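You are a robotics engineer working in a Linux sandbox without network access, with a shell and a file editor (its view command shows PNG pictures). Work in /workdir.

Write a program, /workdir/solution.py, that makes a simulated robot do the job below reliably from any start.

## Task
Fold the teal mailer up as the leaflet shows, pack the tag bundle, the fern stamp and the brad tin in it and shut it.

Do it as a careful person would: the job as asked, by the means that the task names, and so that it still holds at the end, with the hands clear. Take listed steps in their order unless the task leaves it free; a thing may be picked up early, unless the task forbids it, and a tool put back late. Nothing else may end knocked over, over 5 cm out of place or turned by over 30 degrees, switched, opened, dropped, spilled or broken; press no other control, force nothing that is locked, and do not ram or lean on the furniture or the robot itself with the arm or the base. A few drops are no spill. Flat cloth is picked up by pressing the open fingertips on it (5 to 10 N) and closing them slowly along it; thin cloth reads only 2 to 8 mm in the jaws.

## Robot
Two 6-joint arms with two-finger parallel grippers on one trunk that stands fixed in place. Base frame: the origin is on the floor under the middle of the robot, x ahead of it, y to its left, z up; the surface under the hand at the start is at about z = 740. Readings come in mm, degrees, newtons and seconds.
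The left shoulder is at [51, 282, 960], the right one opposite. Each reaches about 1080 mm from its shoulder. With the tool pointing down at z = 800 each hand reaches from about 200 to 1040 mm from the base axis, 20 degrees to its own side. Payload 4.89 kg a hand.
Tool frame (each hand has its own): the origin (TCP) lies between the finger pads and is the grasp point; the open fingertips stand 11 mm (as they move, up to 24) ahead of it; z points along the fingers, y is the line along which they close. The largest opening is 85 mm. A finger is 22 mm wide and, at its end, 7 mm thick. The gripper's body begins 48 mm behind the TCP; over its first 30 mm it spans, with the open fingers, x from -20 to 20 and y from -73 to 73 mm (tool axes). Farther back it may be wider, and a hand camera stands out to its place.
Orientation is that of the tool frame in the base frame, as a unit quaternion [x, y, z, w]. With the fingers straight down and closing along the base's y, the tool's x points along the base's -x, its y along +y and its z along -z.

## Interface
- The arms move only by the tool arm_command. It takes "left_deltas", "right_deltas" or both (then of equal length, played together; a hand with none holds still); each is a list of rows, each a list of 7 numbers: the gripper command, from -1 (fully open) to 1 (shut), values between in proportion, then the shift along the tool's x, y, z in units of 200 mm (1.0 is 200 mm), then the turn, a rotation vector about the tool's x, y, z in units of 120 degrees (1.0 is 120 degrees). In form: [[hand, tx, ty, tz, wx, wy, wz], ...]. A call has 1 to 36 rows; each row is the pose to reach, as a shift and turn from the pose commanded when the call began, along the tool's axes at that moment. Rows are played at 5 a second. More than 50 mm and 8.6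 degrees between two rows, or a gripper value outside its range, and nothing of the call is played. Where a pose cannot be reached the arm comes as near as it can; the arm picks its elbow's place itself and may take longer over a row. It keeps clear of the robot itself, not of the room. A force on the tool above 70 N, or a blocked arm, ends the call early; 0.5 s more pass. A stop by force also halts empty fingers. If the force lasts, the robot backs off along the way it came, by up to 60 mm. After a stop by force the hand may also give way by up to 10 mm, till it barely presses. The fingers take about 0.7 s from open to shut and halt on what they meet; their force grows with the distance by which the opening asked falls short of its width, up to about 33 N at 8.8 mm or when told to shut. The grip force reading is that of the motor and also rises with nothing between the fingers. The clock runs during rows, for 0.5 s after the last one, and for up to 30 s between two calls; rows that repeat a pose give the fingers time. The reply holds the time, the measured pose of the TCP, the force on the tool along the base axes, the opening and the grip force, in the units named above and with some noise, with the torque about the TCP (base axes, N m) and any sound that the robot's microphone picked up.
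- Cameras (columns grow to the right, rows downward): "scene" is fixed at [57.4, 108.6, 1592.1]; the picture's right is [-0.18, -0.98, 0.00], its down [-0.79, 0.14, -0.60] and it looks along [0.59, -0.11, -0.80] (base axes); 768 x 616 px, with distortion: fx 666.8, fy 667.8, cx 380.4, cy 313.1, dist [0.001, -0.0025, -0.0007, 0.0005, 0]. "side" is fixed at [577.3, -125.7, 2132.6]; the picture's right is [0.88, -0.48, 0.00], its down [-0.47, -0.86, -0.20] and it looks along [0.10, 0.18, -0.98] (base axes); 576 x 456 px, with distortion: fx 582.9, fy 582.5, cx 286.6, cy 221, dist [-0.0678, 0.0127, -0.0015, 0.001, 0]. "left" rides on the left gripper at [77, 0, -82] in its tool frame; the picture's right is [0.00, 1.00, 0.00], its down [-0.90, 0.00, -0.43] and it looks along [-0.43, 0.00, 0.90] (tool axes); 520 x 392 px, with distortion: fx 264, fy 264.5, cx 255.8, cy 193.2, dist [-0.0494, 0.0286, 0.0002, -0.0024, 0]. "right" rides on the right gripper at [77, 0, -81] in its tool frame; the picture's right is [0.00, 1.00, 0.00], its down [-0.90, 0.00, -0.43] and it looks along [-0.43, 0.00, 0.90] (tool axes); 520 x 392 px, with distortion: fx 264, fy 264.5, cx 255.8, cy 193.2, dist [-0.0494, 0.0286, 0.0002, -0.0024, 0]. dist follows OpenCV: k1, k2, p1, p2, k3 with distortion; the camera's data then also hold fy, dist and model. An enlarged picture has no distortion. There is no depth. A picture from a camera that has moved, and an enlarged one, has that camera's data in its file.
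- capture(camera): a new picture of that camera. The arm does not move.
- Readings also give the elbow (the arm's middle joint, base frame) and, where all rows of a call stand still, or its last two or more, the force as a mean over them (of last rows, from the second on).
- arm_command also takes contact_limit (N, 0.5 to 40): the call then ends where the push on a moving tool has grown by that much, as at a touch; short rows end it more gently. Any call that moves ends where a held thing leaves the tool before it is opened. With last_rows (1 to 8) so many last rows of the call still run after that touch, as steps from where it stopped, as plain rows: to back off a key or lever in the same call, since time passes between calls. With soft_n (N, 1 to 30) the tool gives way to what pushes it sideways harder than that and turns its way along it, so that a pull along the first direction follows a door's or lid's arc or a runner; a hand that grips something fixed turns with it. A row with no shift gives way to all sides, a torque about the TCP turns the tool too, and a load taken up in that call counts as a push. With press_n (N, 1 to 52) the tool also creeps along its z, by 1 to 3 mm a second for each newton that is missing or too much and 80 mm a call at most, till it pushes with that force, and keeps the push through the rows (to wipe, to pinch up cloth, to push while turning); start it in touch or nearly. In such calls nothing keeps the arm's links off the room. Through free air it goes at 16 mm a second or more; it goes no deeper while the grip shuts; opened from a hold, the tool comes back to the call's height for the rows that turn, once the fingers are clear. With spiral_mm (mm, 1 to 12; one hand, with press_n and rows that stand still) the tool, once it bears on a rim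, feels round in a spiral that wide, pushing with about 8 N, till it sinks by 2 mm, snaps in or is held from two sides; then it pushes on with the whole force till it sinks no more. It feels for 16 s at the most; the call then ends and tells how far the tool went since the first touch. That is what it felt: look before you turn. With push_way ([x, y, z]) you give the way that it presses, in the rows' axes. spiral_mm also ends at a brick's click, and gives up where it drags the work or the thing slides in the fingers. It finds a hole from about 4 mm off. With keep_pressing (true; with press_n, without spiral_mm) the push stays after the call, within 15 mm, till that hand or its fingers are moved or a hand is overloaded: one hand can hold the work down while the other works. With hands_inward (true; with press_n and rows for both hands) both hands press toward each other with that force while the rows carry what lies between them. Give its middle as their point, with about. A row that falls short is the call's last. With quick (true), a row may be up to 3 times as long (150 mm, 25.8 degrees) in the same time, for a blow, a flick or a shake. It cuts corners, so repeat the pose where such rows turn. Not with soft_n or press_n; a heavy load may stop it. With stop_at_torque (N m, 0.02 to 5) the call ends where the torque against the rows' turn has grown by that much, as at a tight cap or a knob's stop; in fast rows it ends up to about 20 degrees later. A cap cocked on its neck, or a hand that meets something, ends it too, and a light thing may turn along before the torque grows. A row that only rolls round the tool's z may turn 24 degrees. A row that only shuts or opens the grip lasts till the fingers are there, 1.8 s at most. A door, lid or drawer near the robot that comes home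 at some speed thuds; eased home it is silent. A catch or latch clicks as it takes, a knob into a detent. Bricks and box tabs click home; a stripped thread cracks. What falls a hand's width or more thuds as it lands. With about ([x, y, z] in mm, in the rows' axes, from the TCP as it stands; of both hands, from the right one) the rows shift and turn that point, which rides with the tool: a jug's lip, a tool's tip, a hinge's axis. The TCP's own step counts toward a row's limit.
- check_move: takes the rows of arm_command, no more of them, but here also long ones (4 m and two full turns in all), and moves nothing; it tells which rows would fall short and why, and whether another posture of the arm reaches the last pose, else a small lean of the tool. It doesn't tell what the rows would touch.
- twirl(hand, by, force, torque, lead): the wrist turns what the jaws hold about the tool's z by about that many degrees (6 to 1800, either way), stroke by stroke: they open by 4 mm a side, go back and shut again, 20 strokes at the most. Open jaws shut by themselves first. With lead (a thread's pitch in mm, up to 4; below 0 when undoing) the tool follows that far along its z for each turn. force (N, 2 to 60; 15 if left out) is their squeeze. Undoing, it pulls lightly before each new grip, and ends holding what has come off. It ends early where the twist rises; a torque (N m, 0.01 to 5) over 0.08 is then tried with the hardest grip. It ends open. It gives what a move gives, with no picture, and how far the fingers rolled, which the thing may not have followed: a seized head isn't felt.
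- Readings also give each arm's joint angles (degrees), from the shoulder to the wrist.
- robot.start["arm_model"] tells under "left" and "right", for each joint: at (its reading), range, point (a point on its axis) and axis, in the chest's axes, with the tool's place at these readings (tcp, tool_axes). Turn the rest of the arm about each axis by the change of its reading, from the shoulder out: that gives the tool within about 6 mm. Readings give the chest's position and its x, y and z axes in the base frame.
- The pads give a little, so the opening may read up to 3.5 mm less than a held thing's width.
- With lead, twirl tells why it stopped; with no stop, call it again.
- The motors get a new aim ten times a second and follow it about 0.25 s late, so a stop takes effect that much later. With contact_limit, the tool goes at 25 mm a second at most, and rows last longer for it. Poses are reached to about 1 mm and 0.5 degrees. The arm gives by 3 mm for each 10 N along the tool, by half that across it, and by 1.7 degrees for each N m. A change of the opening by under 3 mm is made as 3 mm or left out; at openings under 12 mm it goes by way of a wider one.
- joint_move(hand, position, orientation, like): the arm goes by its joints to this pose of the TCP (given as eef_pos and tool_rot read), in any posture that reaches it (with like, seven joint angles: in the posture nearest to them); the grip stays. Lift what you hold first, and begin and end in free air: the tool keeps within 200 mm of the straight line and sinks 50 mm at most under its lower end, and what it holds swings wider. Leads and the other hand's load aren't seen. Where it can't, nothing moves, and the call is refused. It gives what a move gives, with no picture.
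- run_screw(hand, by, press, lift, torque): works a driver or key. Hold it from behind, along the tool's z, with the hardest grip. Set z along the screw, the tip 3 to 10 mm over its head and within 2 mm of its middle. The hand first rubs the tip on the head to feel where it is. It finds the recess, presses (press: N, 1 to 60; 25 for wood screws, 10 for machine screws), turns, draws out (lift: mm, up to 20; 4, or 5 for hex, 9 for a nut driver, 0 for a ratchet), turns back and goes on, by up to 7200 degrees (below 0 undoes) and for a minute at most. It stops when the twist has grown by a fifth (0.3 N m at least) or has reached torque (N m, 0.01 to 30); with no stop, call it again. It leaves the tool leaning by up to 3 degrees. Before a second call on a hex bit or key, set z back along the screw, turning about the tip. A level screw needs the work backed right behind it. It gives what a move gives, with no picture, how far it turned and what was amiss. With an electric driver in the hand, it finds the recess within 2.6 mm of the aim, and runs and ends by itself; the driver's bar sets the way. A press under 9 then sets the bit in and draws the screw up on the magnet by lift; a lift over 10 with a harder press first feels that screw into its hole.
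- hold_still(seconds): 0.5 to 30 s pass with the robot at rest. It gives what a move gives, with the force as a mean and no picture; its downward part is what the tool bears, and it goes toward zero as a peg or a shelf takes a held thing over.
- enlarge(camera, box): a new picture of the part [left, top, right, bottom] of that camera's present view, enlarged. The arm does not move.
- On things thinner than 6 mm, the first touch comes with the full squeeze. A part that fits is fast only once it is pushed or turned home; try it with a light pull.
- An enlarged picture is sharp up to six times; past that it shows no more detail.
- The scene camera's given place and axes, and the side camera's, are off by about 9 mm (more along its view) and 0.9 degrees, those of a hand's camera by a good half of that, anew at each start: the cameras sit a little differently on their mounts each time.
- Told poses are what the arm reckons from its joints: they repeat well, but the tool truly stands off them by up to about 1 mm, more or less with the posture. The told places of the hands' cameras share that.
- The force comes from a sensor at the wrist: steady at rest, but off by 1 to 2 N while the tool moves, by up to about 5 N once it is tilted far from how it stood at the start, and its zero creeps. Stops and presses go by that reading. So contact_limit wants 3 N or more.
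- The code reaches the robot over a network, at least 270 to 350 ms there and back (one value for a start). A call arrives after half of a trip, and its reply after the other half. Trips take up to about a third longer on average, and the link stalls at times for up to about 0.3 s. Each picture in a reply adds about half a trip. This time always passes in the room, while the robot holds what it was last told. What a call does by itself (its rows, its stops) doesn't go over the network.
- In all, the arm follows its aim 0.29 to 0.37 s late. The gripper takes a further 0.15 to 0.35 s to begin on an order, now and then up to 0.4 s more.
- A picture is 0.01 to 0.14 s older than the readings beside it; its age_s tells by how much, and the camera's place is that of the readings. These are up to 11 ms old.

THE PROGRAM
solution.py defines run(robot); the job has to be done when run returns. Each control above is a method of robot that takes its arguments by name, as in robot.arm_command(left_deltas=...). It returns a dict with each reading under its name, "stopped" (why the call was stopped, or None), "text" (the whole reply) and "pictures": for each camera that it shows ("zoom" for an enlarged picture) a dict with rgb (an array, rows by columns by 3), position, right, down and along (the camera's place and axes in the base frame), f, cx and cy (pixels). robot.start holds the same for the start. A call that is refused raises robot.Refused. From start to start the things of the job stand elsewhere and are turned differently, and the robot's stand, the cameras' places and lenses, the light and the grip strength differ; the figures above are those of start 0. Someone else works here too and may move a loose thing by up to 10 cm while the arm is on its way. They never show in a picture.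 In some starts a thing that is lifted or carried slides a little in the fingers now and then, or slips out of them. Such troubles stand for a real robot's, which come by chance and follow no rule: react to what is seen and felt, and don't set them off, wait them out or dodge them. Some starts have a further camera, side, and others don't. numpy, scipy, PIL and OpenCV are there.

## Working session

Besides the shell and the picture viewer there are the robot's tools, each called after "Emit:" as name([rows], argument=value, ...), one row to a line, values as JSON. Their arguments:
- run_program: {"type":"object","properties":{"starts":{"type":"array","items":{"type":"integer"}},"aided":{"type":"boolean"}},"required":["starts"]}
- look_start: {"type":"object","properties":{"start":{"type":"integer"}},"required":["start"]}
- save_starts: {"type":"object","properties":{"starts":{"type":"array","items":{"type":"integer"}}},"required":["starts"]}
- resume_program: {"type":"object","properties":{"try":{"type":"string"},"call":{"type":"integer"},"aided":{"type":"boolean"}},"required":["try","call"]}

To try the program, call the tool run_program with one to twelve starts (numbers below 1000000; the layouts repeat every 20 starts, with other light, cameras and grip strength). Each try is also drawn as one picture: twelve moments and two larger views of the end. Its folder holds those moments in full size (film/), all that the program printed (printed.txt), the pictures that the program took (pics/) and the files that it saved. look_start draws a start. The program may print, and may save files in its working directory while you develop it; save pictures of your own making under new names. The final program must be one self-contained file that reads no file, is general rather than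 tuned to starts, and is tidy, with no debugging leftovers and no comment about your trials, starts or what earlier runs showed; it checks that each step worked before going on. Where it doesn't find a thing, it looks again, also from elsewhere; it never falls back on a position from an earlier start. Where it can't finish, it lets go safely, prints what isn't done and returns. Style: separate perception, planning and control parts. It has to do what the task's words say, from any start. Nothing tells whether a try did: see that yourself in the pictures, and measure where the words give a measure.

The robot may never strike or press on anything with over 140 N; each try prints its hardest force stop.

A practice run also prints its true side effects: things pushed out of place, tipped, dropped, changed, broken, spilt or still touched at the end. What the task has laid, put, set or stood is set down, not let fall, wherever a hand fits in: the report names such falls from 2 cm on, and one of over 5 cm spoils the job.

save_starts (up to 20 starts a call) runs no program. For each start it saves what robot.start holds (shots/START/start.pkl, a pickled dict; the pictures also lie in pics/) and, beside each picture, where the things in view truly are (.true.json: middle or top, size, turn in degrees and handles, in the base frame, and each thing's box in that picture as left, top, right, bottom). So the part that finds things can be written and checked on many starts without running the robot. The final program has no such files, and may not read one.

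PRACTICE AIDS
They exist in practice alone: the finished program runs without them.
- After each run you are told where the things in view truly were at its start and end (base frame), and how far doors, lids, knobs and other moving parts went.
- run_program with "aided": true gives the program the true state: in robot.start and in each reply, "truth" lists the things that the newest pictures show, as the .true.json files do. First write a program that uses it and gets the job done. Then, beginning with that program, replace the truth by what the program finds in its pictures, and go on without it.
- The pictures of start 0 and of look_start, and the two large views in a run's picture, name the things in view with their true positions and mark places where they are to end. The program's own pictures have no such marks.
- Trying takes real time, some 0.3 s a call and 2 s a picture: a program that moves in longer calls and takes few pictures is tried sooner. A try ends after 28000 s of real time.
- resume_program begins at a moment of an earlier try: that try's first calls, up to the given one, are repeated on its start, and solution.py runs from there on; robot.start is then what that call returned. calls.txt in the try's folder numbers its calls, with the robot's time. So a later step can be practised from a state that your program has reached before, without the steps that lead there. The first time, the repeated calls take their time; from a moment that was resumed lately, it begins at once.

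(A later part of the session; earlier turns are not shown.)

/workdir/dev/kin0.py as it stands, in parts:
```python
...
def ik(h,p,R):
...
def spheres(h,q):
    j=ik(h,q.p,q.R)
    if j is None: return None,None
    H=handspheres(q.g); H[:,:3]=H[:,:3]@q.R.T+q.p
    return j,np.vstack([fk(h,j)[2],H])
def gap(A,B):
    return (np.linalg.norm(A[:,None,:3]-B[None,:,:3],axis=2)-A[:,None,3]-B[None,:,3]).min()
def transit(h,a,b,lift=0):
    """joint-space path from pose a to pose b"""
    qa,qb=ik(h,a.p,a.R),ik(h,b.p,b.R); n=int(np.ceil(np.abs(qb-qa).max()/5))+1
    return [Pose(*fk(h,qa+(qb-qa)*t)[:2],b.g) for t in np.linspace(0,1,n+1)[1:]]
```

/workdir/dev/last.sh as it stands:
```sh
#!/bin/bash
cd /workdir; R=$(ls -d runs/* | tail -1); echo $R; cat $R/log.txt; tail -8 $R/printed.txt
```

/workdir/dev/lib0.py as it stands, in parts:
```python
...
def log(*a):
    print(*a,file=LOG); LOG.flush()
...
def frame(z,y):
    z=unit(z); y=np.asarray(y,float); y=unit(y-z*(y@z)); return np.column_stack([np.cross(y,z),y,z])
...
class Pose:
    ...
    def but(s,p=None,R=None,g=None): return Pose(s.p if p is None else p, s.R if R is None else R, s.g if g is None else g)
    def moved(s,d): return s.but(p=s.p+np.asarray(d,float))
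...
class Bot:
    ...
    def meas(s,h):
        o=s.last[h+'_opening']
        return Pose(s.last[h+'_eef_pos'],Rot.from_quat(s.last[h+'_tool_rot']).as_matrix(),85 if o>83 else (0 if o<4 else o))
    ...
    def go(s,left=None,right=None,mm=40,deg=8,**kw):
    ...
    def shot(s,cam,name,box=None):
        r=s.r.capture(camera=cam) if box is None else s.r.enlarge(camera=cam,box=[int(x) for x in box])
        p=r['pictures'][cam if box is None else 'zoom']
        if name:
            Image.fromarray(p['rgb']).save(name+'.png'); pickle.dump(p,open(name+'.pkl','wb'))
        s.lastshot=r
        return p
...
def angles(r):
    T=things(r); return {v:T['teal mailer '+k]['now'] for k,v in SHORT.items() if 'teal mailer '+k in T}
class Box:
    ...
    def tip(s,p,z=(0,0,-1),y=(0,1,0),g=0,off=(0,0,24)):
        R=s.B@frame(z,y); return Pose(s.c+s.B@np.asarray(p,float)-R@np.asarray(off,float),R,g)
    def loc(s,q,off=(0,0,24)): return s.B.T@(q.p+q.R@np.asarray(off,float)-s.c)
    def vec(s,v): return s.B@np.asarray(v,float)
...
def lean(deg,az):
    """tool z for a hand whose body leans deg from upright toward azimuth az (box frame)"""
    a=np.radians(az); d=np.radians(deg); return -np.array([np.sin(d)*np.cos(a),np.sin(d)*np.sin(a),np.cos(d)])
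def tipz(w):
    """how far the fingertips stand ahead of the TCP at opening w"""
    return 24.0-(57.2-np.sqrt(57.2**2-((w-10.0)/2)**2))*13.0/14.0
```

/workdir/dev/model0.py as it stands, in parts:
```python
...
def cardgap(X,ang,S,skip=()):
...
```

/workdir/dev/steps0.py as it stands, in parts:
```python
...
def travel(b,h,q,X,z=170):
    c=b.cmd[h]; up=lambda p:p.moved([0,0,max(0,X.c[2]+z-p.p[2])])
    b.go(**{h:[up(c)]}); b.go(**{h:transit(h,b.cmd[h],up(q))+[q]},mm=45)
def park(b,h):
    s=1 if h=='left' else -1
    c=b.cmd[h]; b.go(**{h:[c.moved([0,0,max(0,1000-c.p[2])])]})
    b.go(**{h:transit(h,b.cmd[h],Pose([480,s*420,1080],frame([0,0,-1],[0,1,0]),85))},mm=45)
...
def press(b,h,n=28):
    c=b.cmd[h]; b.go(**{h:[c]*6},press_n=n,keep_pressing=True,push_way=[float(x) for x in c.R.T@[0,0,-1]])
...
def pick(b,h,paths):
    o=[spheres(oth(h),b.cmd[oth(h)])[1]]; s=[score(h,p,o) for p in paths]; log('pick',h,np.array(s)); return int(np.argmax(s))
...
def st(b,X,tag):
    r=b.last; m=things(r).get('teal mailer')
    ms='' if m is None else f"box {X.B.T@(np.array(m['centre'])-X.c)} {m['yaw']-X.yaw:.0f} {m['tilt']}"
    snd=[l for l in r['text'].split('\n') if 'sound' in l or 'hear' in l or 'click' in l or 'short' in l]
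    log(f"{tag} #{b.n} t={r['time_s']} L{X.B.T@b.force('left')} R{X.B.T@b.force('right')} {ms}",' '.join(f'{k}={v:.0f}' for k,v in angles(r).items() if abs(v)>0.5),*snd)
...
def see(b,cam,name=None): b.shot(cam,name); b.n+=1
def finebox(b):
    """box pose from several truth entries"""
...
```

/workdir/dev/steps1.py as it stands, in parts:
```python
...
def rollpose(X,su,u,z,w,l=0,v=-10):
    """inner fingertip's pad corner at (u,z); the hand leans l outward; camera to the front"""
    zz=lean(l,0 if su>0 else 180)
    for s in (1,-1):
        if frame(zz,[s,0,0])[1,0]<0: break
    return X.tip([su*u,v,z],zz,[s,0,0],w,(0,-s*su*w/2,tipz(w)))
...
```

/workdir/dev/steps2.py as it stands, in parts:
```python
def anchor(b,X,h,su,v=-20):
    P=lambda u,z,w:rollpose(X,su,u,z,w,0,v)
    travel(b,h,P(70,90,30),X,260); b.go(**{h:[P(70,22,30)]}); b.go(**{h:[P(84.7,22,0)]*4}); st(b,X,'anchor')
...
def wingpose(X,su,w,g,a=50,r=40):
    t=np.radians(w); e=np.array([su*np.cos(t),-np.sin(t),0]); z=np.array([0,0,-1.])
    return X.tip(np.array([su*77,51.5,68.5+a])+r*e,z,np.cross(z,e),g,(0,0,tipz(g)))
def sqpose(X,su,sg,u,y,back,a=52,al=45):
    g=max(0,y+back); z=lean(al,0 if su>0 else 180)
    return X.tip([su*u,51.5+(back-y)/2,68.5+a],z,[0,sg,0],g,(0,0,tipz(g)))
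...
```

View /workdir/start0/pics/000_scene.png

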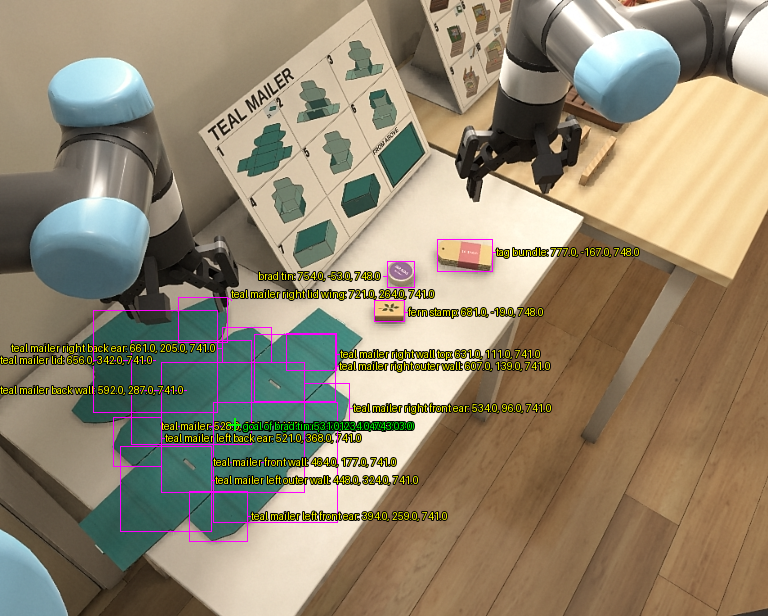

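```bash
cd /workdir/dev; cat > steps3.py <<'EOF'
def wing(b,X,h,su):
    P=lambda w,g,**k:wingpose(X,su,w,g,**k)
    w0=angles(b.last).get('wR' if su>0 else 'wL',0)
    pick(b,h,[[P(w,6) for w in (0,50,100)]])
    travel(b,h,P(w0,35,a=100,r=75),X,300); see(b,h); b.go(**{h:[P(w0,35,r=60),P(w0,35)]}); b.go(**{h:[P(w0,6)]*4}); st(b,X,'fork')
    b.go(**{h:[P(w,6) for w in np.linspace(w0,105,20)]}); st(b,X,f' w105')
    b.go(**{h:[P(w,6) for w in np.linspace(105,54,8)]}); b.go(**{h:[P(54,30)]*3+[P(54,30,r=85,a=60),P(30,30,r=130,a=70)]}); st(b,X,' free')
    i=pick(b,h,[[sqpose(X,su,s,u,34,5) for u in (160,50)] for s in (1,-1)]); Q=lambda u,y,k:sqpose(X,su,(1,-1)[i],u,y,k)
    log('cam',X.B.T@Q(0,0,0).R[:,0])
    b.go(**{h:transit(h,b.cmd[h],Q(195,34,8))}); see(b,h); st(b,X,' there')
    for u,y,k in ((120,30,6),(85,32,5),(62,34,4),(56,22,3),(52,12,2),(50,0,0)):
        b.go(**{h:[Q(u,y,k)]*(2 if y else 4)},mm=8); st(b,X,f' sq{u},{y} o={b.last[h+"_opening"]}')
    b.go(**{h:[Q(52,34,6)]*4+[Q(120,34,6)]},mm=15); b.go(**{h:[Q(170,34,6)]}); st(b,X,' free')
def ev(a): a=np.radians(a); return np.array([0,-np.sin(a),np.cos(a)])
HINGE=np.array([0,51.5,68.5])
def tuckpose(X,sg,ph,ta,w,d=28,u=0):
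    return X.tip(HINGE+[u,0,0]+99.8*ev(ph)+d*ev(ph+ta),-ev(ph+ta),sg*ev(ph+ta+90),w,(0,0,tipz(w)))
def tuck(b,X,h,u,top=90):
    i=pick(b,h,[[tuckpose(X,s,0,t,6,u=u) for t in (0,30,60,top)] for s in (1,-1)]); P=lambda *a,**k:tuckpose(X,(1,-1)[i],*a,u=u,**k)
    log('cam',X.B.T@P(0,0,0).R[:,0])
    travel(b,h,P(0,0,40,d=85),X,330); see(b,h); b.go(**{h:[P(0,0,40)]}); b.go(**{h:[P(0,0,6)]*4}); st(b,X,'fork')
    for t0,t1 in ((0,45),(45,top)):
        b.go(**{h:[P(0,t,6) for t in np.linspace(t0,t1,8)]}); st(b,X,f' t{t1}')
    r=.58*(top-16)
    b.go(**{h:[P(0,t,6) for t in np.linspace(top,r,8)]}); b.go(**{h:[P(0,r,30)]*3+[P(0,r,30,d=90)]}); st(b,X,' free')
EOF
cat > e23.py <<'EOF'
def run(robot):
    b=Bot(robot,{'right':0}); X=Box((579.3,135.9),-46.9)
    anchor(b,X,'left',-1,-38) if False else None
    P=lambda u,z,w:rollpose(X,1,u,z,w,0,-38)
    b.go(right=[P(70,22,30)]*4); b.go(right=[P(70,100,30),P(170,110,30)]); park(b,'right'); park(b,'left')
    X=finebox(b); st(b,X,'now')
    P=lambda u,z,w:rollpose(X,-1,u,z,w,0,-38)
    travel(b,'left',P(70,100,30).moved(X.vec([0,-30,0])),X,300); b.go(left=[P(70,90,30),P(70,22,30)]); b.go(left=[P(84.7,22,0)]*4); st(b,X,'anchor')
    wing(b,X,'right',1)
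    tuck(b,X,'right',30)
    b.shot('scene','c'); b.shot('side','d')
EOF
./mk.sh lib0.py kin0.py model0.py steps0.py steps1.py steps2.py steps3.py e23.py
```

```text
(no output)
```

Emit:
resume_program(try="034_start13", call=280, aided=true)

```text
start 13: the program crashed; ended at 726 s after 30 calls; force stops 0; side effects: swap box front is still touched; swap box left dust is still touched; swap box left side is still touched; swap box left inner is still touched; picture: runs/035_start13/film.png
truly, at the start (base frame, mm): teal mailer middle [580.0, 102.0, 741.0], turned -42.0 degrees; tag bundle middle [836.0, -73.0, 748.0], turned -153.0 degrees; teal mailer inside top [583.0, 105.0, 743.0], turned -42.0 degrees; fern stamp middle [654.0, -94.0, 748.0], turned 26.0 degrees; brad tin middle [746.0, -175.0, 748.0], turned 73.0 degrees; teal mailer left outer wall middle [489.0, 183.0, 741.0], turned to -0.0 degrees (shut 90.0, open 0.0); teal mailer left back ear middle [556.0, 236.0, 741.0], turned to 0.0 degrees (shut 90.0, open 0.0); teal mailer left wall top middle [462.0, 208.0, 741.0], turned to -0.0 degrees (shut 90.0, open 0.0); teal mailer back wall middle [637.0, 165.0, 741.0], turned to -0.0 degrees (shut 90.0, open 0.0); teal mailer left front ear middle [444.0, 112.0, 741.0], turned to -0.0 degrees (shut 90.0, open 0.0); teal mailer left inner wall middle [435.0, 232.0, 741.0], turned to -0.0 degrees (shut 90.0, open 0.0); teal mailer right front ear middle [604.0, -32.0, 741.0], turned to -0.0 degrees (shut 90.0, open 0.0); teal mailer front wall middle [524.0, 39.0, 741.0], turned to 0.0 degrees (shut 90.0, open 0.0); teal mailer left lid wing middle [617.0, 295.0, 741.0], turned to 0.0 degrees (shut 90.0, open 0.0); teal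 mailer right inner wall middle [725.0, -28.0, 741.0], turned to -0.0 degrees (shut 90.0, open 0.0); teal mailer lid middle [693.0, 227.0, 741.0], turned to -0.0 degrees (shut 90.0, open 0.0)
truly, at the end (base frame, mm): teal mailer middle [582.0, 137.0, 742.0], turned -48.0 degrees; tag bundle middle [836.0, -73.0, 748.0], turned -153.0 degrees; teal mailer inside top [585.0, 140.0, 743.0], turned -48.0 degrees; fern stamp middle [654.0, -94.0, 748.0], turned 26.0 degrees; brad tin middle [746.0, -175.0, 748.0], turned 73.0 degrees; teal mailer left front ear middle [503.0, 180.0, 774.0], turned to 89.5 degrees (shut 90.0, open 0.0); teal mailer left wall top middle [525.0, 200.0, 808.0], turned to 93.4 degrees (shut 90.0, open 0.0); teal mailer left inner wall middle [527.0, 198.0, 775.0], turned to 87.0 degrees (shut 90.0, open 0.0); teal mailer left outer wall middle [523.0, 203.0, 775.0], turned to 90.0 degrees (shut 90.0, open 0.0); teal mailer left lid wing middle [549.0, 210.0, 853.0], turned to 93.3 degrees (shut 90.0, open 0.0); teal mailer front wall middle [543.0, 102.0, 775.0], turned to 87.8 degrees (shut 90.0, open 0.0); teal mailer back wall middle [622.0, 174.0, 775.0], turned to 85.4 degrees (shut 90.0, open 0.0); teal mailer lid middle [618.0, 170.0, 858.0], turned to 14.7 degrees (shut 90.0, open 0.0); teal mailer right front ear middle [617.0, 54.0, 775.0], turned to 89.4 degrees (shut 90.0, open 0.0); teal mailer right inner wall middle [637.0, 77.0, 777.0], turned to 93.0 degrees (shut 90.0, open 0.0); teal mailer right wall top middle [640.0, 74.0, 809.0], turned to 86.3 degrees (shut 90.0, open 0.0)
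truly, parts that move: teal mailer left outer wall turns from 90 (shut) to 0 (open) degrees: -0 at the start, -0 to 90.3 on the way, 90 at the end; teal mailer left back ear turns from 90 (shut) to 0 (open) degrees: 0 at the start, 0 to 0 on the way, 0 at the end; teal mailer left wall top turns from 90 (shut) to 0 (open) degrees: -0 at the start, -0 to 94.6 on the way, 93.4 at the end; teal mailer back wall turns from 90 (shut) to 0 (open) degrees: -0 at the start, -0 to 91.1 on the way, 85.4 at the end; teal mailer left front ear turns from 90 (shut) to 0 (open) degrees: -0 at the start, -0 to 89.8 on the way, 89.5 at the end; teal mailer left inner wall turns from 90 (shut) to 0 (open) degrees: -0 at the start, -0 to 87 on the way, 87 at the end; teal mailer right front ear turns from 90 (shut) to 0 (open) degrees: -0 at the start, -0 to 89.8 on the way, 89.4 at the end; teal mailer front wall turns from 90 (shut) to 0 (open) degrees: 0 at the start, 0 to 89.5 on the way, 87.8 at the end
Traceback (most recent call last):
  File "solution.py", line 467, in run
    tuck(b,X,'right',30)
    ~~~~^^^^^^^^^^^^^^^^
  File "solution.py", line 453, in tuck
    travel(b,h,P(0,0,40,d=85),X,330); see(b,h); b.go(**{h:[P(0,0,40)]}); b.go(**{h:[P(0,0,6)]*4}); st(b,X,'fork')
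    ~~~~~~^^^^^^^^^^^^^^^^^^^^^^^^^^
  File "solution.py", line 175, in travel
    b.go(**{h:[up(c)]}); b.go(**{h:transit(h,b.cmd[h],up(q))+[q]},mm=45)
                                   ~~~~~~~^^^^^^^^^^^^^^^^^^
  File "solution.py", line 130, in transit
    qa,qb=ik(h,a.p,a.R),ik(h,b.p,b.R); n=int(np.ceil(np.abs(qb-qa).max()/5))+1
                                                            ~~^~~
TypeError: unsupported operand type(s) for -: 'float' and 'NoneType'
```

```bash
cd /workdir; dev/last.sh | cut -c1-220
```

```text
runs/035_start13
box [578.4 136. ] -47.31 4
now #7 t=668.6 L[0.2 1.2 0.6] R[ 0.3 -0.3  1.1] box [-0.3 -0.4  1. ] 0 0 F=90 B=91 lid=-1 eLF=90 oL=90 tL=93 iL=87 wL=93 wR=20
anchor #11 t=679.1 L[-2.7 -2.7 24.6] R[-0.1 -0.   1. ] box [0.3 3.2 1. ] -1 0 F=88 B=85 lid=16 eLF=90 eRF=89 oL=90 tL=94 tR=86 iL=87 iR=93 wL=94
pick right [59.]
fork #16 t=689.5 L[-1.2 -1.2 23.3] R[0.2 0.1 0.9] box [1.  3.9 2. ] 0 0 F=88 lid=16 eLF=90 eRB=89 oL=90 oR=90 tL=94 tR=86 iL=87 wL=94 wR=32
 w105 #17 t=694.5 L[-1.7 -1.1 23. ] R[ 2.6 -2.9  1.3] box [1.6 4.7 2. ] 0 1 F=88 lid=16 tuck=-7 eLF=90 oL=90 tL=94 tR=86 iL=87 iR=93 wL=94 wR=136
 free #19 t=700.2 L[-0.1 -0.1 22.1] R[-0.2  0.3  1.2] box [1.6 4.7 2. ] 0 0 F=88 B=85 lid=16 eLF=90 oL=90 oR=90 tL=94 tR=86 iL=87 wL=94 wR=71
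pick right [60 60]
cam [-0.7 -0.   0.7]
 there #21 t=706.5 L[-0.8  0.7 22.3] R[ 1.4 -1.9 -1.2] box [1.6 4.7 2. ] 0 0 F=88 B=85 lid=16 eLF=90 eRB=89 oL=90 tL=94 tR=86 iL=87 wL=94 wR=71
 sq120,30 o=35.6 #22 t=710.2 L[-0.2  0.3 22.3] R[ 2.3 -2.1 -1.4] box [1.6 4.7 2. ] 0 0 F=88 eLF=90 eRB=89 oL=90 oR=90 tL=94 tR=86 iL=87 iR=93 wL=94 wR=71
 sq85,32 o=35.6 #23 t=712.4 L[-0.9  0.  22.2] R[ 2.8 -1.4 -1.4] box [1.6 4.7 2. ] 0 0 F=88 lid=16 eLF=90 eRB=89 oL=90 tL=94 tR=86 iL=87 iR=93 wL=94 wR=95
 sq62,34 o=38.9 #24 t=714.1 L[-1.2  0.2 23.4] R[ 2.9 -2.  -1.7] box [1.6 4.7 2. ] 0 0 F=88 lid=16 tuck=-1 eLF=90 eRB=89 oL=90 tL=94 tR=86 iL=87 wL=94 wR=126
 sq56,22 o=25.1 #25 t=715.5 L[-2.2 -0.6 23.2] R[ 4.5 -1.3 -0.8] box [1.6 4.7 2. ] 0 0 F=88 lid=16 tuck=-1 eLF=90 eRB=89 oL=90 tL=94 tR=86 iL=87 wL=94 wR=146
 sq52,12 o=14.9 #26 t=716.9 L[-2.2 -0.  22.2] R[ 4.9 -1.2 -1. ] box [1.  3.9 2. ] 0 0 F=88 lid=16 tuck=-1 eLF=90 eRB=89 oL=90 tL=94 tR=86 iL=87 wL=94 wR=164
 sq50,0 o=10.5 #27 t=718.6 L[ 1.6  1.9 23.5] R[ 2.5 -6.7  0.6] box [2.3 5.4 2. ] 0 0 F=88 lid=15 tuck=-1 eLF=90 eRB=89 oL=90 tL=94 tR=86 iL=87 wL=94 wR=172
 free #29 t=723.8 L[ 0.7 -0.3 21.8] R[ 1.7 -2.1 -1.1] box [1.7 3.3 2. ] -1 0 F=88 B=85 lid=15 eLF=90 eRB=89 oL=90 tL=93 tR=86 iL=87 wL=93 wR=94
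pick right [  4.8 -26.2]
cam [ 1. -0.  0.]
    ~~~~~~^^^^^^^^^^^^^^^^^^^^^^^^^^
  File "solution.py", line 175, in travel
    b.go(**{h:[up(c)]}); b.go(**{h:transit(h,b.cmd[h],up(q))+[q]},mm=45)
                                   ~~~~~~~^^^^^^^^^^^^^^^^^^
  File "solution.py", line 130, in transit
    qa,qb=ik(h,a.p,a.R),ik(h,b.p,b.R); n=int(np.ceil(np.abs(qb-qa).max()/5))+1
                                                            ~~^~~
TypeError: unsupported operand type(s) for -: 'float' and 'NoneType'
```

```bash
cd /workdir/dev; cat >> steps3.py <<'EOF'
def frontpose(X,sg,u,z,w,v=-51.5,l=10):
    return X.tip([u,v,z],lean(l,-90),[0,sg,0],w,(0,0,tipz(w)))
def toppose(X,su,sg,z,l=25,v=-20):
    return X.tip([su*92,v,z],lean(l,0 if su>0 else 180),[0,sg,0],0)
def closepose(X,sg,ph,ta,u=0,d0=54,lift=0):
    n=ph+ta-90; lam=np.clip(.4*n,0,28)
    up=ev(lam); fw=ev(lam+90)
    d,side=(d0,1) if n<lam else (d0-14,-1)
    c=HINGE+[u,0,0]+99.8*ev(ph)+d*ev(ph+ta)+(1.5+lift)*ev(n)
    return X.tip(c-side*7*fw,-up,sg*fw,0)
EOF
cat > ../tmp/t1.py <<'EOF'
import sys; sys.path.insert(0,'/workdir/dev')
src=''.join(open('/workdir/dev/'+f).read() for f in 'lib0.py kin0.py model0.py steps0.py steps1.py steps2.py steps3.py'.split())
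exec(src)
X=Box((579.3,135.9),-46.9)
for sg in (1,-1):
    a=toppose(X,-1,sg,68); print('top',sg,X.B.T@a.R[:,0],ik('left',a.p,a.R)); o=[spheres('left',a)[1]]
    print(cardgap(X,dict(F=90,B=90,oL=90,oR=90,tL=90,tR=90,iL=90,iR=90,eLF=90,eRF=90,eLB=90,eRB=90,wL=93,wR=93),o[0][-16:],skip=('oL','tL','iL','eLF','eLB')))
    for s in (1,-1):
        for t in (0,45,70,90):
            q=tuckpose(X,s,0,t,6,u=20); j,S=spheres('right',q); print(s,t,j,None if j is None else round(gap(S,o[0])))
        for ph,t in ((0,45),(30,60),(50,115)):
            q=closepose(X,s,ph,t,20); j,S=spheres('right',q); print('close',s,t,j,None if j is None else round(gap(S,o[0])))
EOF
cd ../tmp; python3 t1.py
```

```text
top 1 [-0.9  0.  -0.4] [  2.3  14.6 139.9 172.8  72.7 -41.8]
10.991351919792088
1 0 [ 35.8  47.   50.   97.   90.  -97.3] 100
1 45 [ 33.2  33.2 100.3 178.   83.  -97. ] 68
1 70 [ 31.9  44.8 107.2 221.7  79.5 -93.9] 63
1 90 [ 31.5  59.4 100.6 250.   78.4 -90. ] 69
close 1 45 [ 35.5  41.7  57.7  99.4  90.  -97.6] 96
close 1 60 [ 34.8  34.2  78.1 112.3  90.  -98.3] 69
close 1 115 [ 33.   33.1 106.1 166.8  85.3 -98.9] 67
-1 0 [35.8 47.  50.  97.  90.  82.7] 87
-1 45 [ 33.2  33.2 100.3 178.   83.   83. ] 42
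-1 70 [ 31.9  44.8 107.2 221.7  79.5  86.1] 35
-1 90 [ 31.5  59.4 100.6 250.   78.4  90. ] 36
close -1 45 [35.5 41.7 57.7 99.4 90.  82.4] 81
close -1 60 [ 34.8  34.2  78.1 112.3  90.   81.7] 43
close -1 115 [ 33.   33.1 106.1 166.8  85.3  81.1] 43
top -1 [ 0.9 -0.   0.4] [  2.3  14.6 139.9 172.8  72.7 138.2]
10.991351919792088
1 0 [ 35.8  47.   50.   97.   90.  -97.3] 69
1 45 [ 33.2  33.2 100.3 178.   83.  -97. ] 42
1 70 [ 31.9  44.8 107.2 221.7  79.5 -93.9] 40
1 90 [ 31.5  59.4 100.6 250.   78.4 -90. ] 54
close 1 45 [ 35.5  41.7  57.7  99.4  90.  -97.6] 63
close 1 60 [ 34.8  34.2  78.1 112.3  90.  -98.3] 42
close 1 115 [ 33.   33.1 106.1 166.8  85.3 -98.9] 46
-1 0 [35.8 47.  50.  97.  90.  82.7] 69
-1 45 [ 33.2  33.2 100.3 178.   83.   83. ] 23
-1 70 [ 31.9  44.8 107.2 221.7  79.5  86.1] 21
-1 90 [ 31.5  59.4 100.6 250.   78.4  90. ] 36
close -1 45 [35.5 41.7 57.7 99.4 90.  82.4] 63
close -1 60 [ 34.8  34.2  78.1 112.3  90.   81.7] 23
close -1 115 [ 33.   33.1 106.1 166.8  85.3  81.1] 32
```

```bash
cd /workdir/dev; tail -2 ../runs/035_start13/calls.txt; cat > e24.py <<'EOF'
def run(robot):
    b=Bot(robot,{'left':0}); X=Box((581.5,137),-47.5)
    P=lambda u,z,w,v=-38:rollpose(X,-1,u,z,w,0,v)
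    b.go(left=[P(70,22,30)]*4); b.go(left=[P(70,90,30),P(70,100,30,-90)]); st(b,X,'off')
    c=b.cmd['right']; b.go(right=[c.moved([0,0,60])]); b.go(right=transit('right',b.cmd['right'],Pose([480,-420,1080],frame([0,0,-1],[0,1,0]),85)))
    b.go(left=[P(200,150,30,-90)]); X=finebox(b); st(b,X,'now')
    a=toppose(X,-1,1,68); b.go(left=transit('left',b.cmd['left'],a.moved(X.vec([-60,0,60])))); b.go(left=[a.moved([0,0,8])]); press(b,'left',15); st(b,X,'anchor'); log(X.loc(b.meas('left')))
    h='right'; P=lambda *a,**k:tuckpose(X,1,*a,u=20,**k); top=90
    b.go(right=transit(h,b.cmd[h],P(0,0,40,d=95))); see(b,h); st(b,X,'above'); ph=angles(b.last).get('lid',0)
    b.go(**{h:[P(ph,0,40)]}); b.go(**{h:[P(ph,0,6)]*4}); st(b,X,'fork')
    for t0,t1 in ((0,45),(45,top)):
        b.go(**{h:[P(0,t,6) for t in np.linspace(t0,t1,8)]}); st(b,X,f' t{t1}')
    r=.58*(top-16)
    b.go(**{h:[P(0,t,6) for t in np.linspace(top,r,8)]}); b.go(**{h:[P(0,r,30)]*3+[P(0,r,30,d=90)]}); see(b,h); st(b,X,' free')
    b.shot('scene','c'); b.shot('side','d')
EOF
./mk.sh lib0.py kin0.py model0.py steps0.py steps1.py steps2.py steps3.py e24.py
```

```text
309 723.8 s arm_command
310 725.9 s arm_command
```

Emit:
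resume_program(try="035_start13", call=310, aided=true)

```text
start 13: the program crashed; ended at 731 s after 3 calls; force stops 0; side effects: none; picture: runs/036_start13/film.png
truly, at the start (base frame, mm): teal mailer middle [580.0, 102.0, 741.0], turned -42.0 degrees; tag bundle middle [836.0, -73.0, 748.0], turned -153.0 degrees; teal mailer inside top [583.0, 105.0, 743.0], turned -42.0 degrees; fern stamp middle [654.0, -94.0, 748.0], turned 26.0 degrees; brad tin middle [746.0, -175.0, 748.0], turned 73.0 degrees; teal mailer left outer wall middle [489.0, 183.0, 741.0], turned to -0.0 degrees (shut 90.0, open 0.0); teal mailer left back ear middle [556.0, 236.0, 741.0], turned to 0.0 degrees (shut 90.0, open 0.0); teal mailer left wall top middle [462.0, 208.0, 741.0], turned to -0.0 degrees (shut 90.0, open 0.0); teal mailer back wall middle [637.0, 165.0, 741.0], turned to -0.0 degrees (shut 90.0, open 0.0); teal mailer left front ear middle [444.0, 112.0, 741.0], turned to -0.0 degrees (shut 90.0, open 0.0); teal mailer left inner wall middle [435.0, 232.0, 741.0], turned to -0.0 degrees (shut 90.0, open 0.0); teal mailer right front ear middle [604.0, -32.0, 741.0], turned to -0.0 degrees (shut 90.0, open 0.0); teal mailer front wall middle [524.0, 39.0, 741.0], turned to 0.0 degrees (shut 90.0, open 0.0); teal mailer left lid wing middle [617.0, 295.0, 741.0], turned to 0.0 degrees (shut 90.0, open 0.0); teal mailer right inner wall middle [725.0, -28.0, 741.0], turned to -0.0 degrees (shut 90.0, open 0.0); teal mailer lid middle [693.0, 227.0, 741.0], turned to -0.0 degrees (shut 90.0, open 0.0)
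truly, at the end (base frame, mm): teal mailer middle [589.0, 138.0, 741.0], turned -43.0 degrees; tag bundle middle [836.0, -73.0, 748.0], turned -153.0 degrees; teal mailer inside top [591.0, 141.0, 743.0], turned -43.0 degrees; fern stamp middle [654.0, -94.0, 748.0], turned 26.0 degrees; brad tin middle [746.0, -175.0, 748.0], turned 73.0 degrees; teal mailer left wall top middle [526.0, 196.0, 808.0], turned to 90.5 degrees (shut 90.0, open 0.0); teal mailer left front ear middle [506.0, 174.0, 774.0], turned to 89.4 degrees (shut 90.0, open 0.0); teal mailer left lid wing middle [548.0, 210.0, 856.0], turned to 85.3 degrees (shut 90.0, open 0.0); teal mailer left outer wall middle [524.0, 198.0, 775.0], turned to 89.6 degrees (shut 90.0, open 0.0); teal mailer left inner wall middle [529.0, 193.0, 776.0], turned to 88.9 degrees (shut 90.0, open 0.0); teal mailer front wall middle [553.0, 100.0, 775.0], turned to 89.0 degrees (shut 90.0, open 0.0); teal mailer left back ear middle [546.0, 217.0, 774.0], turned to 89.4 degrees (shut 90.0, open 0.0); teal mailer lid middle [622.0, 174.0, 858.0], turned to 4.8 degrees (shut 90.0, open 0.0); teal mailer tuck flap middle [619.0, 171.0, 938.0], turned to -1.4 degrees (shut 90.0, open 0.0); teal mailer back wall middle [624.0, 176.0, 775.0], turned to 88.9 degrees (shut 90.0, open 0.0); teal mailer right lid wing middle [661.0, 105.0, 856.0], turned to 94.2 degrees (shut 90.0, open 0.0)
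truly, parts that move: teal mailer left outer wall turns from 90 (shut) to 0 (open) degrees: -0 at the start, -0 to 90.3 on the way, 89.6 at the end; teal mailer left back ear turns from 90 (shut) to 0 (open) degrees: 0 at the start, 0 to 89.4 on the way, 89.4 at the end; teal mailer left wall top turns from 90 (shut) to 0 (open) degrees: -0 at the start, -0 to 93.6 on the way, 90.5 at the end; teal mailer back wall turns from 90 (shut) to 0 (open) degrees: -0 at the start, -0 to 90.6 on the way, 88.9 at the end; teal mailer left front ear turns from 90 (shut) to 0 (open) degrees: -0 at the start, -0 to 89.8 on the way, 89.4 at the end; teal mailer left inner wall turns from 90 (shut) to 0 (open) degrees: -0 at the start, -0 to 88.9 on the way, 88.9 at the end; teal mailer right front ear turns from 90 (shut) to 0 (open) degrees: -0 at the start, -0 to 89.5 on the way, 89.4 at the end; teal mailer front wall turns from 90 (shut) to 0 (open) degrees: 0 at the start, 0 to 89.5 on the way, 89 at the end
Traceback (most recent call last):
  File "solution.py", line 472, in run
    c=b.cmd['right']; b.go(right=[c.moved([0,0,60])]); b.go(right=transit('right',b.cmd['right'],Pose([480,-420,1080],frame([0,0,-1],[0,1,0]),85)))
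                                                                  ~~~~~~~^^^^^^^^^^^^^^^^^^^^^^^^^^^^^^^^^^^^^^^^^^^^^^^^^^^^^^^^^^^^^^^^^^^^^^^^^
  File "solution.py", line 130, in transit
    qa,qb=ik(h,a.p,a.R),ik(h,b.p,b.R); n=int(np.ceil(np.abs(qb-qa).max()/5))+1
                                                            ~~^~~
TypeError: unsupported operand type(s) for -: 'float' and 'NoneType'
```

```bash
cd /workdir; dev/last.sh | cut -c1-220
```

```text
runs/036_start13
off #2 t=729.4 L[ 0.2  1.7 -0.2] R[ 1.5 -1.6 -1.2] box [4.3 6.2 1. ] 4 0 F=89 B=89 lid=5 tuck=-1 eLF=89 oL=90 tL=90 tR=86 iL=89 wL=85 wR=94
  File "solution.py", line 472, in run
    c=b.cmd['right']; b.go(right=[c.moved([0,0,60])]); b.go(right=transit('right',b.cmd['right'],Pose([480,-420,1080],frame([0,0,-1],[0,1,0]),85)))
                                                                  ~~~~~~~^^^^^^^^^^^^^^^^^^^^^^^^^^^^^^^^^^^^^^^^^^^^^^^^^^^^^^^^^^^^^^^^^^^^^^^^^
  File "solution.py", line 130, in transit
    qa,qb=ik(h,a.p,a.R),ik(h,b.p,b.R); n=int(np.ceil(np.abs(qb-qa).max()/5))+1
                                                            ~~^~~
TypeError: unsupported operand type(s) for -: 'float' and 'NoneType'
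```

```bash
cd /workdir/dev; python3 - <<'EOF'
s=open('e24.py').read()
a=s.index("    b=Bot"); c=s.index("    b.go(left=[P(200")
s=s[:a]+"""    b=Bot(robot); X=Box((581.5,137),-47.5)
    P=lambda u,z,w,v=-38:rollpose(X,-1,u,z,w,0,v)
    c=b.cmd['right']; b.go(right=[c.moved([-120,-120,0])]); b.go(right=transit('right',b.cmd['right'],Pose([480,-420,1080],frame([0,0,-1],[0,1,0]),85)))
"""+s[c:]
open('e24.py','w').write(s)
EOF
./mk.sh lib0.py kin0.py model0.py steps0.py steps1.py steps2.py steps3.py e24.py
```

```text
(no output)
```

Emit:
resume_program(try="036_start13", call=313, aided=true)

```text
start 13: the program ran to its end; ended at 770 s after 18 calls; force stops 0; side effects: swap box left side is still touched; swap box left roll is still touched; picture: runs/037_start13/film.png
truly, at the start (base frame, mm): teal mailer middle [580.0, 102.0, 741.0], turned -42.0 degrees; tag bundle middle [836.0, -73.0, 748.0], turned -153.0 degrees; teal mailer inside top [583.0, 105.0, 743.0], turned -42.0 degrees; fern stamp middle [654.0, -94.0, 748.0], turned 26.0 degrees; brad tin middle [746.0, -175.0, 748.0], turned 73.0 degrees; teal mailer left outer wall middle [489.0, 183.0, 741.0], turned to -0.0 degrees (shut 90.0, open 0.0); teal mailer left back ear middle [556.0, 236.0, 741.0], turned to 0.0 degrees (shut 90.0, open 0.0); teal mailer left wall top middle [462.0, 208.0, 741.0], turned to -0.0 degrees (shut 90.0, open 0.0); teal mailer back wall middle [637.0, 165.0, 741.0], turned to -0.0 degrees (shut 90.0, open 0.0); teal mailer left front ear middle [444.0, 112.0, 741.0], turned to -0.0 degrees (shut 90.0, open 0.0); teal mailer left inner wall middle [435.0, 232.0, 741.0], turned to -0.0 degrees (shut 90.0, open 0.0); teal mailer right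 front ear middle [604.0, -32.0, 741.0], turned to -0.0 degrees (shut 90.0, open 0.0); teal mailer front wall middle [524.0, 39.0, 741.0], turned to 0.0 degrees (shut 90.0, open 0.0); teal mailer left lid wing middle [617.0, 295.0, 741.0], turned to 0.0 degrees (shut 90.0, open 0.0); teal mailer right inner wall middle [725.0, -28.0, 741.0], turned to -0.0 degrees (shut 90.0, open 0.0); teal mailer lid middle [693.0, 227.0, 741.0], turned to -0.0 degrees (shut 90.0, open 0.0)
truly, at the end (base frame, mm): teal mailer middle [589.0, 137.0, 741.0], turned -44.0 degrees; tag bundle middle [836.0, -73.0, 748.0], turned -153.0 degrees; teal mailer inside top [592.0, 140.0, 743.0], turned -44.0 degrees; fern stamp middle [654.0, -94.0, 748.0], turned 26.0 degrees; brad tin middle [746.0, -175.0, 748.0], turned 73.0 degrees; teal mailer left wall top middle [528.0, 195.0, 808.0], turned to 90.6 degrees (shut 90.0, open 0.0); teal mailer left front ear middle [508.0, 174.0, 774.0], turned to 89.5 degrees (shut 90.0, open 0.0); teal mailer left lid wing middle [549.0, 209.0, 857.0], turned to 85.3 degrees (shut 90.0, open 0.0); teal mailer left outer wall middle [525.0, 198.0, 775.0], turned to 89.6 degrees (shut 90.0, open 0.0); teal mailer left inner wall middle [530.0, 193.0, 776.0], turned to 88.8 degrees (shut 90.0, open 0.0); teal mailer tuck flap middle [609.0, 157.0, 932.0], turned to 34.7 degrees (shut 90.0, open 0.0); teal mailer front wall middle [554.0, 99.0, 775.0], turned to 89.4 degrees (shut 90.0, open 0.0); teal mailer lid middle [623.0, 172.0, 858.0], turned to 3.5 degrees (shut 90.0, open 0.0); teal mailer back wall middle [625.0, 174.0, 775.0], turned to 89.5 degrees (shut 90.0, open 0.0); teal mailer right lid wing middle [661.0, 103.0, 857.0], turned to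 94.1 degrees (shut 90.0, open 0.0); teal mailer right wall top middle [651.0, 78.0, 809.0], turned to 86.0 degrees (shut 90.0, open 0.0)
truly, parts that move: teal mailer left outer wall turns from 90 (shut) to 0 (open) degrees: -0 at the start, -0 to 90.1 on the way, 89.6 at the end; teal mailer left back ear turns from 90 (shut) to 0 (open) degrees: 0 at the start, 0 to 0 on the way, 0 at the end; teal mailer left wall top turns from 90 (shut) to 0 (open) degrees: -0 at the start, -0 to 93.4 on the way, 90.6 at the end; teal mailer back wall turns from 90 (shut) to 0 (open) degrees: -0 at the start, -0 to 89.5 on the way, 89.5 at the end; teal mailer left front ear turns from 90 (shut) to 0 (open) degrees: -0 at the start, -0 to 89.6 on the way, 89.5 at the end; teal mailer left inner wall turns from 90 (shut) to 0 (open) degrees: -0 at the start, -0 to 88.9 on the way, 88.8 at the end; teal mailer right front ear turns from 90 (shut) to 0 (open) degrees: -0 at the start, -0 to -0 on the way, -0 at the end; teal mailer front wall turns from 90 (shut) to 0 (open) degrees: 0 at the start, 0 to 89.4 on the way, 89.4 at the end
```

```bash
cd /workdir; dev/last.sh | cut -c1-220
```

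```text
runs/037_start13
box [588.9 138. ] -42.98 4
now #4 t=738.2 L[0.2 1.5 0.5] R[0.4 0.1 1.1] box [0.1 0.1 1. ] -0 0 F=89 B=89 lid=5 tuck=-1 eLF=89 oL=90 tL=90 tR=86 iL=89 wL=85 wR=94
anchor #7 t=747.2 L[-0.  -0.4 13.4] R[ 0.3 -0.   1.1] box [0.1 0.1 1. ] -0 0 F=89 B=89 lid=5 tuck=-1 eLF=90 oL=90 tL=90 tR=86 iL=89 wL=85 wR=94
[-91.4 -20.4  67.3]
above #9 t=753.0 L[-1.1 -0.2 15.9] R[ 0.4 -0.2  1.5] box [0.1 0.1 1. ] -0 0 F=89 B=89 lid=5 tuck=-1 eLF=90 oL=90 tL=91 tR=86 iL=89 wL=85 wR=94
fork #11 t=756.7 L[-1.1 -0.1 15.9] R[0.6 0.1 1.5] box [0.1 0.1 1. ] -0 0 F=89 B=90 lid=5 tuck=-1 eLF=90 oL=90 tL=91 tR=86 iL=89 wL=85 wR=94
 t45 #12 t=759.9 L[-0.7  0.9 15.3] R[-0.3 -3.4  5. ] box [0.1 1.5 1. ] -0 0 F=89 B=89 lid=7 tuck=30 eLF=90 oL=90 tL=91 tR=86 iL=89 wL=85 wR=94
STOP stopped in row 8 (right hand): the held thing left the tool; the commanded pose is now the measured one
 t90 #13 t=763.0 L[-0.8  0.6 15.7] R[ 1.4 -3.2  1.1] box [0.1 1.5 1. ] -0 0 F=89 B=89 lid=7 tuck=78 eLF=90 oL=90 tL=91 tR=86 iL=89 wL=85 wR=94
 free #16 t=767.9 L[-0.4  1.5 14.4] R[-0.1 -1.8 -0.1] box [ 0.7 -0.6  1. ] -1 0 F=89 B=90 lid=4 tuck=35 eLF=90 oL=90 tL=91 tR=86 iL=89 wL=85 wR=94
```

```bash
cd /workdir/dev; tail -1 ../runs/037_start13/calls.txt; cat > e25.py <<'EOF'
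def run(robot):
    b=Bot(robot,{'left':0}); X=Box((589,137.3),-43.6); h='right'
    P=lambda ph,ta,lift=0:closepose(X,1,ph,ta,15,lift=lift)
    c=b.cmd[h]; b.go(right=[c.moved([0,0,30]).but(g=0)]); b.go(right=[P(4,35,30).moved(X.vec([0,-40,10])),P(4,35,25),P(4,35,8)]); see(b,h); st(b,X,'above')
    for ph,ta in ((4,35),(25,42),(35,55),(42,70),(45,85),(45,100),(46,115),(52,116),(59,115)):
        b.go(right=[P(ph,ta)],mm=6,deg=4); st(b,X,f'{ph},{ta}')
        if ta==100: b.shot('scene','c')
    b.shot('scene','d'); b.shot(h,'e')
    b.go(right=[P(59,115,10).moved([0,0,4]),P(59,115,30).moved([0,0,15])],mm=4); st(b,X,'off')
    b.go(right=[P(59,115,40).moved([0,0,80])]); b.shot('scene','f'); see(b,h); st(b,X,'off')
    ph=angles(b.last).get('lid',60)
    Q=lambda ph,lift=0:X.tip(HINGE+[15,0,0]+85*ev(ph)+(1.5+lift)*ev(ph-90)-7*ev(90),y=(0,-1,0))
    b.go(right=[Q(ph,25),Q(ph,5)])
    for a in (70,78,84,88,90,91.5):
        b.go(right=[Q(a)]*2,mm=5); st(b,X,f'lid {a}')
    b.go(right=[Q(90,40)],mm=5); st(b,X,'off'); b.last=b.r.hold_still(seconds=10); st(b,X,'later'); b.shot('scene','g')
EOF
./mk.sh lib0.py kin0.py model0.py steps0.py steps1.py steps2.py steps3.py e25.py; cd ../tmp; cat > t1.py <<'EOF'
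src=''.join(open('/workdir/dev/'+f).read() for f in 'lib0.py kin0.py model0.py steps0.py steps1.py steps2.py steps3.py'.split())
exec(src)
X=Box((589,137.3),-43.6)
print(X.B.T@closepose(X,1,4,35).R, X.B.T@X.tip([0,0,0],y=(0,-1,0)).R)
EOF
python3 t1.py
```

```text
331 769.5 s capture
[[ 1. -0.  0.]
 [ 0. -1.  0.]
 [ 0.  0. -1.]] [[ 1. -0.  0.]
 [ 0. -1.  0.]
 [ 0.  0. -1.]]
```

Emit:
resume_program(try="037_start13", call=331, aided=true)

```text
start 13: the program ran to its end; ended at 826 s after 29 calls; force stops 0; side effects: swap box left side is still touched; swap box left roll is still touched; swap box flap is still touched; picture: runs/038_start13/film.png
truly, at the start (base frame, mm): teal mailer middle [580.0, 102.0, 741.0], turned -42.0 degrees; tag bundle middle [836.0, -73.0, 748.0], turned -153.0 degrees; teal mailer inside top [583.0, 105.0, 743.0], turned -42.0 degrees; fern stamp middle [654.0, -94.0, 748.0], turned 26.0 degrees; brad tin middle [746.0, -175.0, 748.0], turned 73.0 degrees; teal mailer left outer wall middle [489.0, 183.0, 741.0], turned to -0.0 degrees (shut 90.0, open 0.0); teal mailer left back ear middle [556.0, 236.0, 741.0], turned to 0.0 degrees (shut 90.0, open 0.0); teal mailer left wall top middle [462.0, 208.0, 741.0], turned to -0.0 degrees (shut 90.0, open 0.0); teal mailer back wall middle [637.0, 165.0, 741.0], turned to -0.0 degrees (shut 90.0, open 0.0); teal mailer left front ear middle [444.0, 112.0, 741.0], turned to -0.0 degrees (shut 90.0, open 0.0); teal mailer left inner wall middle [435.0, 232.0, 741.0], turned to -0.0 degrees (shut 90.0, open 0.0); teal mailer right front ear middle [604.0, -32.0, 741.0], turned to -0.0 degrees (shut 90.0, open 0.0); teal mailer front wall middle [524.0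, 39.0, 741.0], turned to 0.0 degrees (shut 90.0, open 0.0); teal mailer left lid wing middle [617.0, 295.0, 741.0], turned to 0.0 degrees (shut 90.0, open 0.0); teal mailer right inner wall middle [725.0, -28.0, 741.0], turned to -0.0 degrees (shut 90.0, open 0.0); teal mailer lid middle [693.0, 227.0, 741.0], turned to -0.0 degrees (shut 90.0, open 0.0)
truly, at the end (base frame, mm): teal mailer middle [590.0, 137.0, 741.0], turned -43.0 degrees; tag bundle middle [836.0, -73.0, 748.0], turned -153.0 degrees; teal mailer inside top [593.0, 140.0, 743.0], turned -43.0 degrees; fern stamp middle [654.0, -94.0, 748.0], turned 26.0 degrees; brad tin middle [746.0, -175.0, 748.0], turned 73.0 degrees; teal mailer left wall top middle [528.0, 195.0, 808.0], turned to 90.7 degrees (shut 90.0, open 0.0); teal mailer left front ear middle [508.0, 174.0, 774.0], turned to 89.5 degrees (shut 90.0, open 0.0); teal mailer left outer wall middle [525.0, 197.0, 775.0], turned to 89.8 degrees (shut 90.0, open 0.0); teal mailer left inner wall middle [531.0, 192.0, 776.0], turned to 88.6 degrees (shut 90.0, open 0.0); teal mailer left lid wing middle [558.0, 217.0, 861.0], turned to 87.9 degrees (shut 90.0, open 0.0); teal mailer tuck flap middle [617.0, 166.0, 905.0], turned to 102.9 degrees (shut 90.0, open 0.0); teal mailer left back ear middle [548.0, 216.0, 774.0], turned to 89.5 degrees (shut 90.0, open 0.0); teal mailer right lid wing middle [670.0, 113.0, 861.0], turned to 94.0 degrees (shut 90.0, open 0.0); teal mailer lid middle [631.0, 182.0, 858.0], turned to -8.8 degrees (shut 90.0, open 0.0); teal mailer right wall top middle [653.0, 79.0, 809.0], turned to 85.8 degrees (shut 90.0, open 0.0); teal mailer front wall middle [555.0, 99.0, 775.0], turned to 89.6 degrees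 (shut 90.0, open 0.0)
truly, parts that move: teal mailer left outer wall turns from 90 (shut) to 0 (open) degrees: -0 at the start, -0 to 90.1 on the way, 89.8 at the end; teal mailer left back ear turns from 90 (shut) to 0 (open) degrees: 0 at the start, 0 to 89.5 on the way, 89.5 at the end; teal mailer left wall top turns from 90 (shut) to 0 (open) degrees: -0 at the start, -0 to 93.4 on the way, 90.7 at the end; teal mailer back wall turns from 90 (shut) to 0 (open) degrees: -0 at the start, -0 to 91.1 on the way, 86.1 at the end; teal mailer left front ear turns from 90 (shut) to 0 (open) degrees: -0 at the start, -0 to 89.6 on the way, 89.5 at the end; teal mailer left inner wall turns from 90 (shut) to 0 (open) degrees: -0 at the start, -0 to 88.9 on the way, 88.6 at the end; teal mailer right front ear turns from 90 (shut) to 0 (open) degrees: -0 at the start, -0 to 89.4 on the way, 89.4 at the end; teal mailer front wall turns from 90 (shut) to 0 (open) degrees: 0 at the start, 0 to 89.6 on the way, 89.6 at the end
```

```bash
cd /workdir; dev/last.sh | cut -c1-220
```

```text
runs/038_start13
above #3 t=774.2 L[-0.6  0.  15.4] R[0.3 0.6 1.3] box [ 0.2 -0.2  2. ] -0 0 F=90 B=90 lid=4 tuck=35 eLF=89 oL=90 tL=91 tR=86 iL=89 wL=85 wR=94
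4,35 #4 t=776.1 L[-0.4  0.9 14.6] R[0.7 0.3 1.4] box [ 0.2 -0.2  1. ] -0 0 F=90 B=90 lid=4 tuck=35 eLF=90 oL=90 tL=91 tR=86 iL=89 wL=85 wR=94
25,42 #5 t=779.0 L[-0.1  0.6 14.6] R[-0.3  1.1  2. ] box [ 0.2 -0.2  1. ] -0 0 F=90 B=91 lid=17 tuck=53 eLF=90 oL=90 tL=91 tR=86 iL=89 wL=85 wR=94
35,55 #6 t=781.2 L[-0.3  0.6 14.2] R[0.2 1.  3.5] box [ 0.2 -0.2  1. ] -0 0 F=90 B=91 lid=25 tuck=70 eLF=90 oL=90 tL=91 tR=86 iL=89 wL=85 wR=94
42,70 #7 t=783.1 L[-0.6  0.5 14.8] R[-0.8 -0.8  3.5] box [ 0.2 -0.2  1. ] -0 0 F=90 B=91 lid=32 tuck=80 eLF=90 oL=90 tL=91 tR=86 iL=89 wL=87 wR=94
45,85 #8 t=784.7 L[-0.1  0.1 14.6] R[ 0.4 -1.4  3.4] box [ 0.2 -0.2  1. ] -0 0 F=90 B=91 lid=36 tuck=91 eLF=90 oL=90 tL=91 tR=86 iL=89 wL=88 wR=94
45,100 #9 t=786.1 L[-0.6  0.6 14.8] R[-0.4 -2.9  3.7] box [ 0.2 -0.2  1. ] -0 0 F=90 lid=35 tuck=103 eLF=90 oL=90 tL=91 tR=86 iL=89 iR=93 wL=88 wR=94
46,115 #10 t=788.2 L[-0.2  0.6 14.2] R[-0.2 -3.5  3.4] box [ 0.2 -0.2  1. ] -0 0 F=90 lid=35 tuck=114 eLF=90 oL=90 tL=91 tR=86 iL=89 iR=93 wL=88 wR=94
52,116 #11 t=789.6 L[-0.2  0.8 14.2] R[-0.1 -2.3  1.6] box [0.9 0.5 1. ] 1 0 F=90 lid=16 tuck=84 eLF=90 oL=90 tL=91 tR=86 iL=89 iR=93 wL=88 wR=94
59,115 #12 t=790.9 L[-0.5  0.7 14.6] R[-0.3 -2.2  1.7] box [0.9 0.5 1. ] 1 0 F=90 lid=16 tuck=74 eLF=90 oL=90 tL=91 tR=86 iL=89 iR=93 wL=88 wR=94
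off #13 t=795.0 L[-0.4  1.3 14.1] R[-0.3 -1.3  0.3] box [0.9 0.5 1. ] 1 0 F=90 lid=16 tuck=61 eLF=90 eRF=89 oL=90 tL=91 tR=86 iL=89 wL=88 wR=94
off #15 t=796.4 L[-0.4  1.6 14. ] R[-0.2 -1.3  0.5] box [0.9 0.5 1. ] 1 0 F=90 B=90 lid=16 tuck=61 eLF=90 oL=90 tL=91 tR=86 iL=89 wL=88 wR=94
lid 70 #17 t=804.2 L[-0.1  2.4 15.9] R[ 1.4 -0.5  3.7] box [0.9 0.5 1. ] 1 0 F=90 lid=2 tuck=118 eLF=90 oL=90 tL=91 tR=86 iL=89 iR=94 wL=88 wR=94
lid 78 #18 t=806.0 L[-0.1  2.5 15.8] R[ 0.4 -0.6  4.1] box [0.9 0.5 1. ] 1 0 F=90 lid=6 tuck=126 eLF=90 oL=90 tL=91 tR=86 iL=89 iR=94 wL=88 wR=94
lid 84 #19 t=807.5 L[-0.1  2.5 15.7] R[ 0.1 -0.7  3.2] box [0.9 0.5 1. ] 1 0 F=90 lid=4 tuck=132 eLF=90 oL=90 tL=91 tR=86 iL=89 iR=94 wL=88 wR=94
lid 88 #20 t=809.1 L[-0.3  2.3 15.8] R[ 0.1 -1.   3.1] box [0.9 0.5 1. ] 1 0 F=90 lid=3 tuck=135 eLF=90 oL=90 tL=91 tR=86 iL=89 iR=94 wL=88 wR=94
lid 90 #21 t=810.5 L[-0.1  2.1 15.6] R[ 0.3 -0.9  2.8] box [0.9 0.5 1. ] 1 0 F=90 lid=2 tuck=136 eLF=90 oL=90 tL=91 tR=86 iL=89 iR=94 wL=88 wR=94
lid 91.5 #22 t=811.8 L[-0.2  2.4 15.4] R[ 1.1 -0.9  3. ] box [0.9 0.5 1. ] 1 0 F=90 lid=2 tuck=138 eLF=90 oL=90 tL=91 tR=86 iL=89 iR=94 wL=88 wR=94
off #23 t=814.6 L[-0.2  2.  15.5] R[ 0.5 -0.9  1.2] box [0.9 0.5 1. ] 1 0 F=90 lid=-9 tuck=103 eLF=90 oL=90 tL=91 tR=86 iL=89 iR=94 wL=88 wR=94
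later #23 t=825.4 L[ 0.3  1.8 15.8] R[ 0.6 -0.7  1.1] box [0.9 0.5 1. ] 1 0 F=90 lid=-9 tuck=103 eLF=90 oL=90 tL=91 tR=86 iL=89 iR=94 wL=88 wR=94
```

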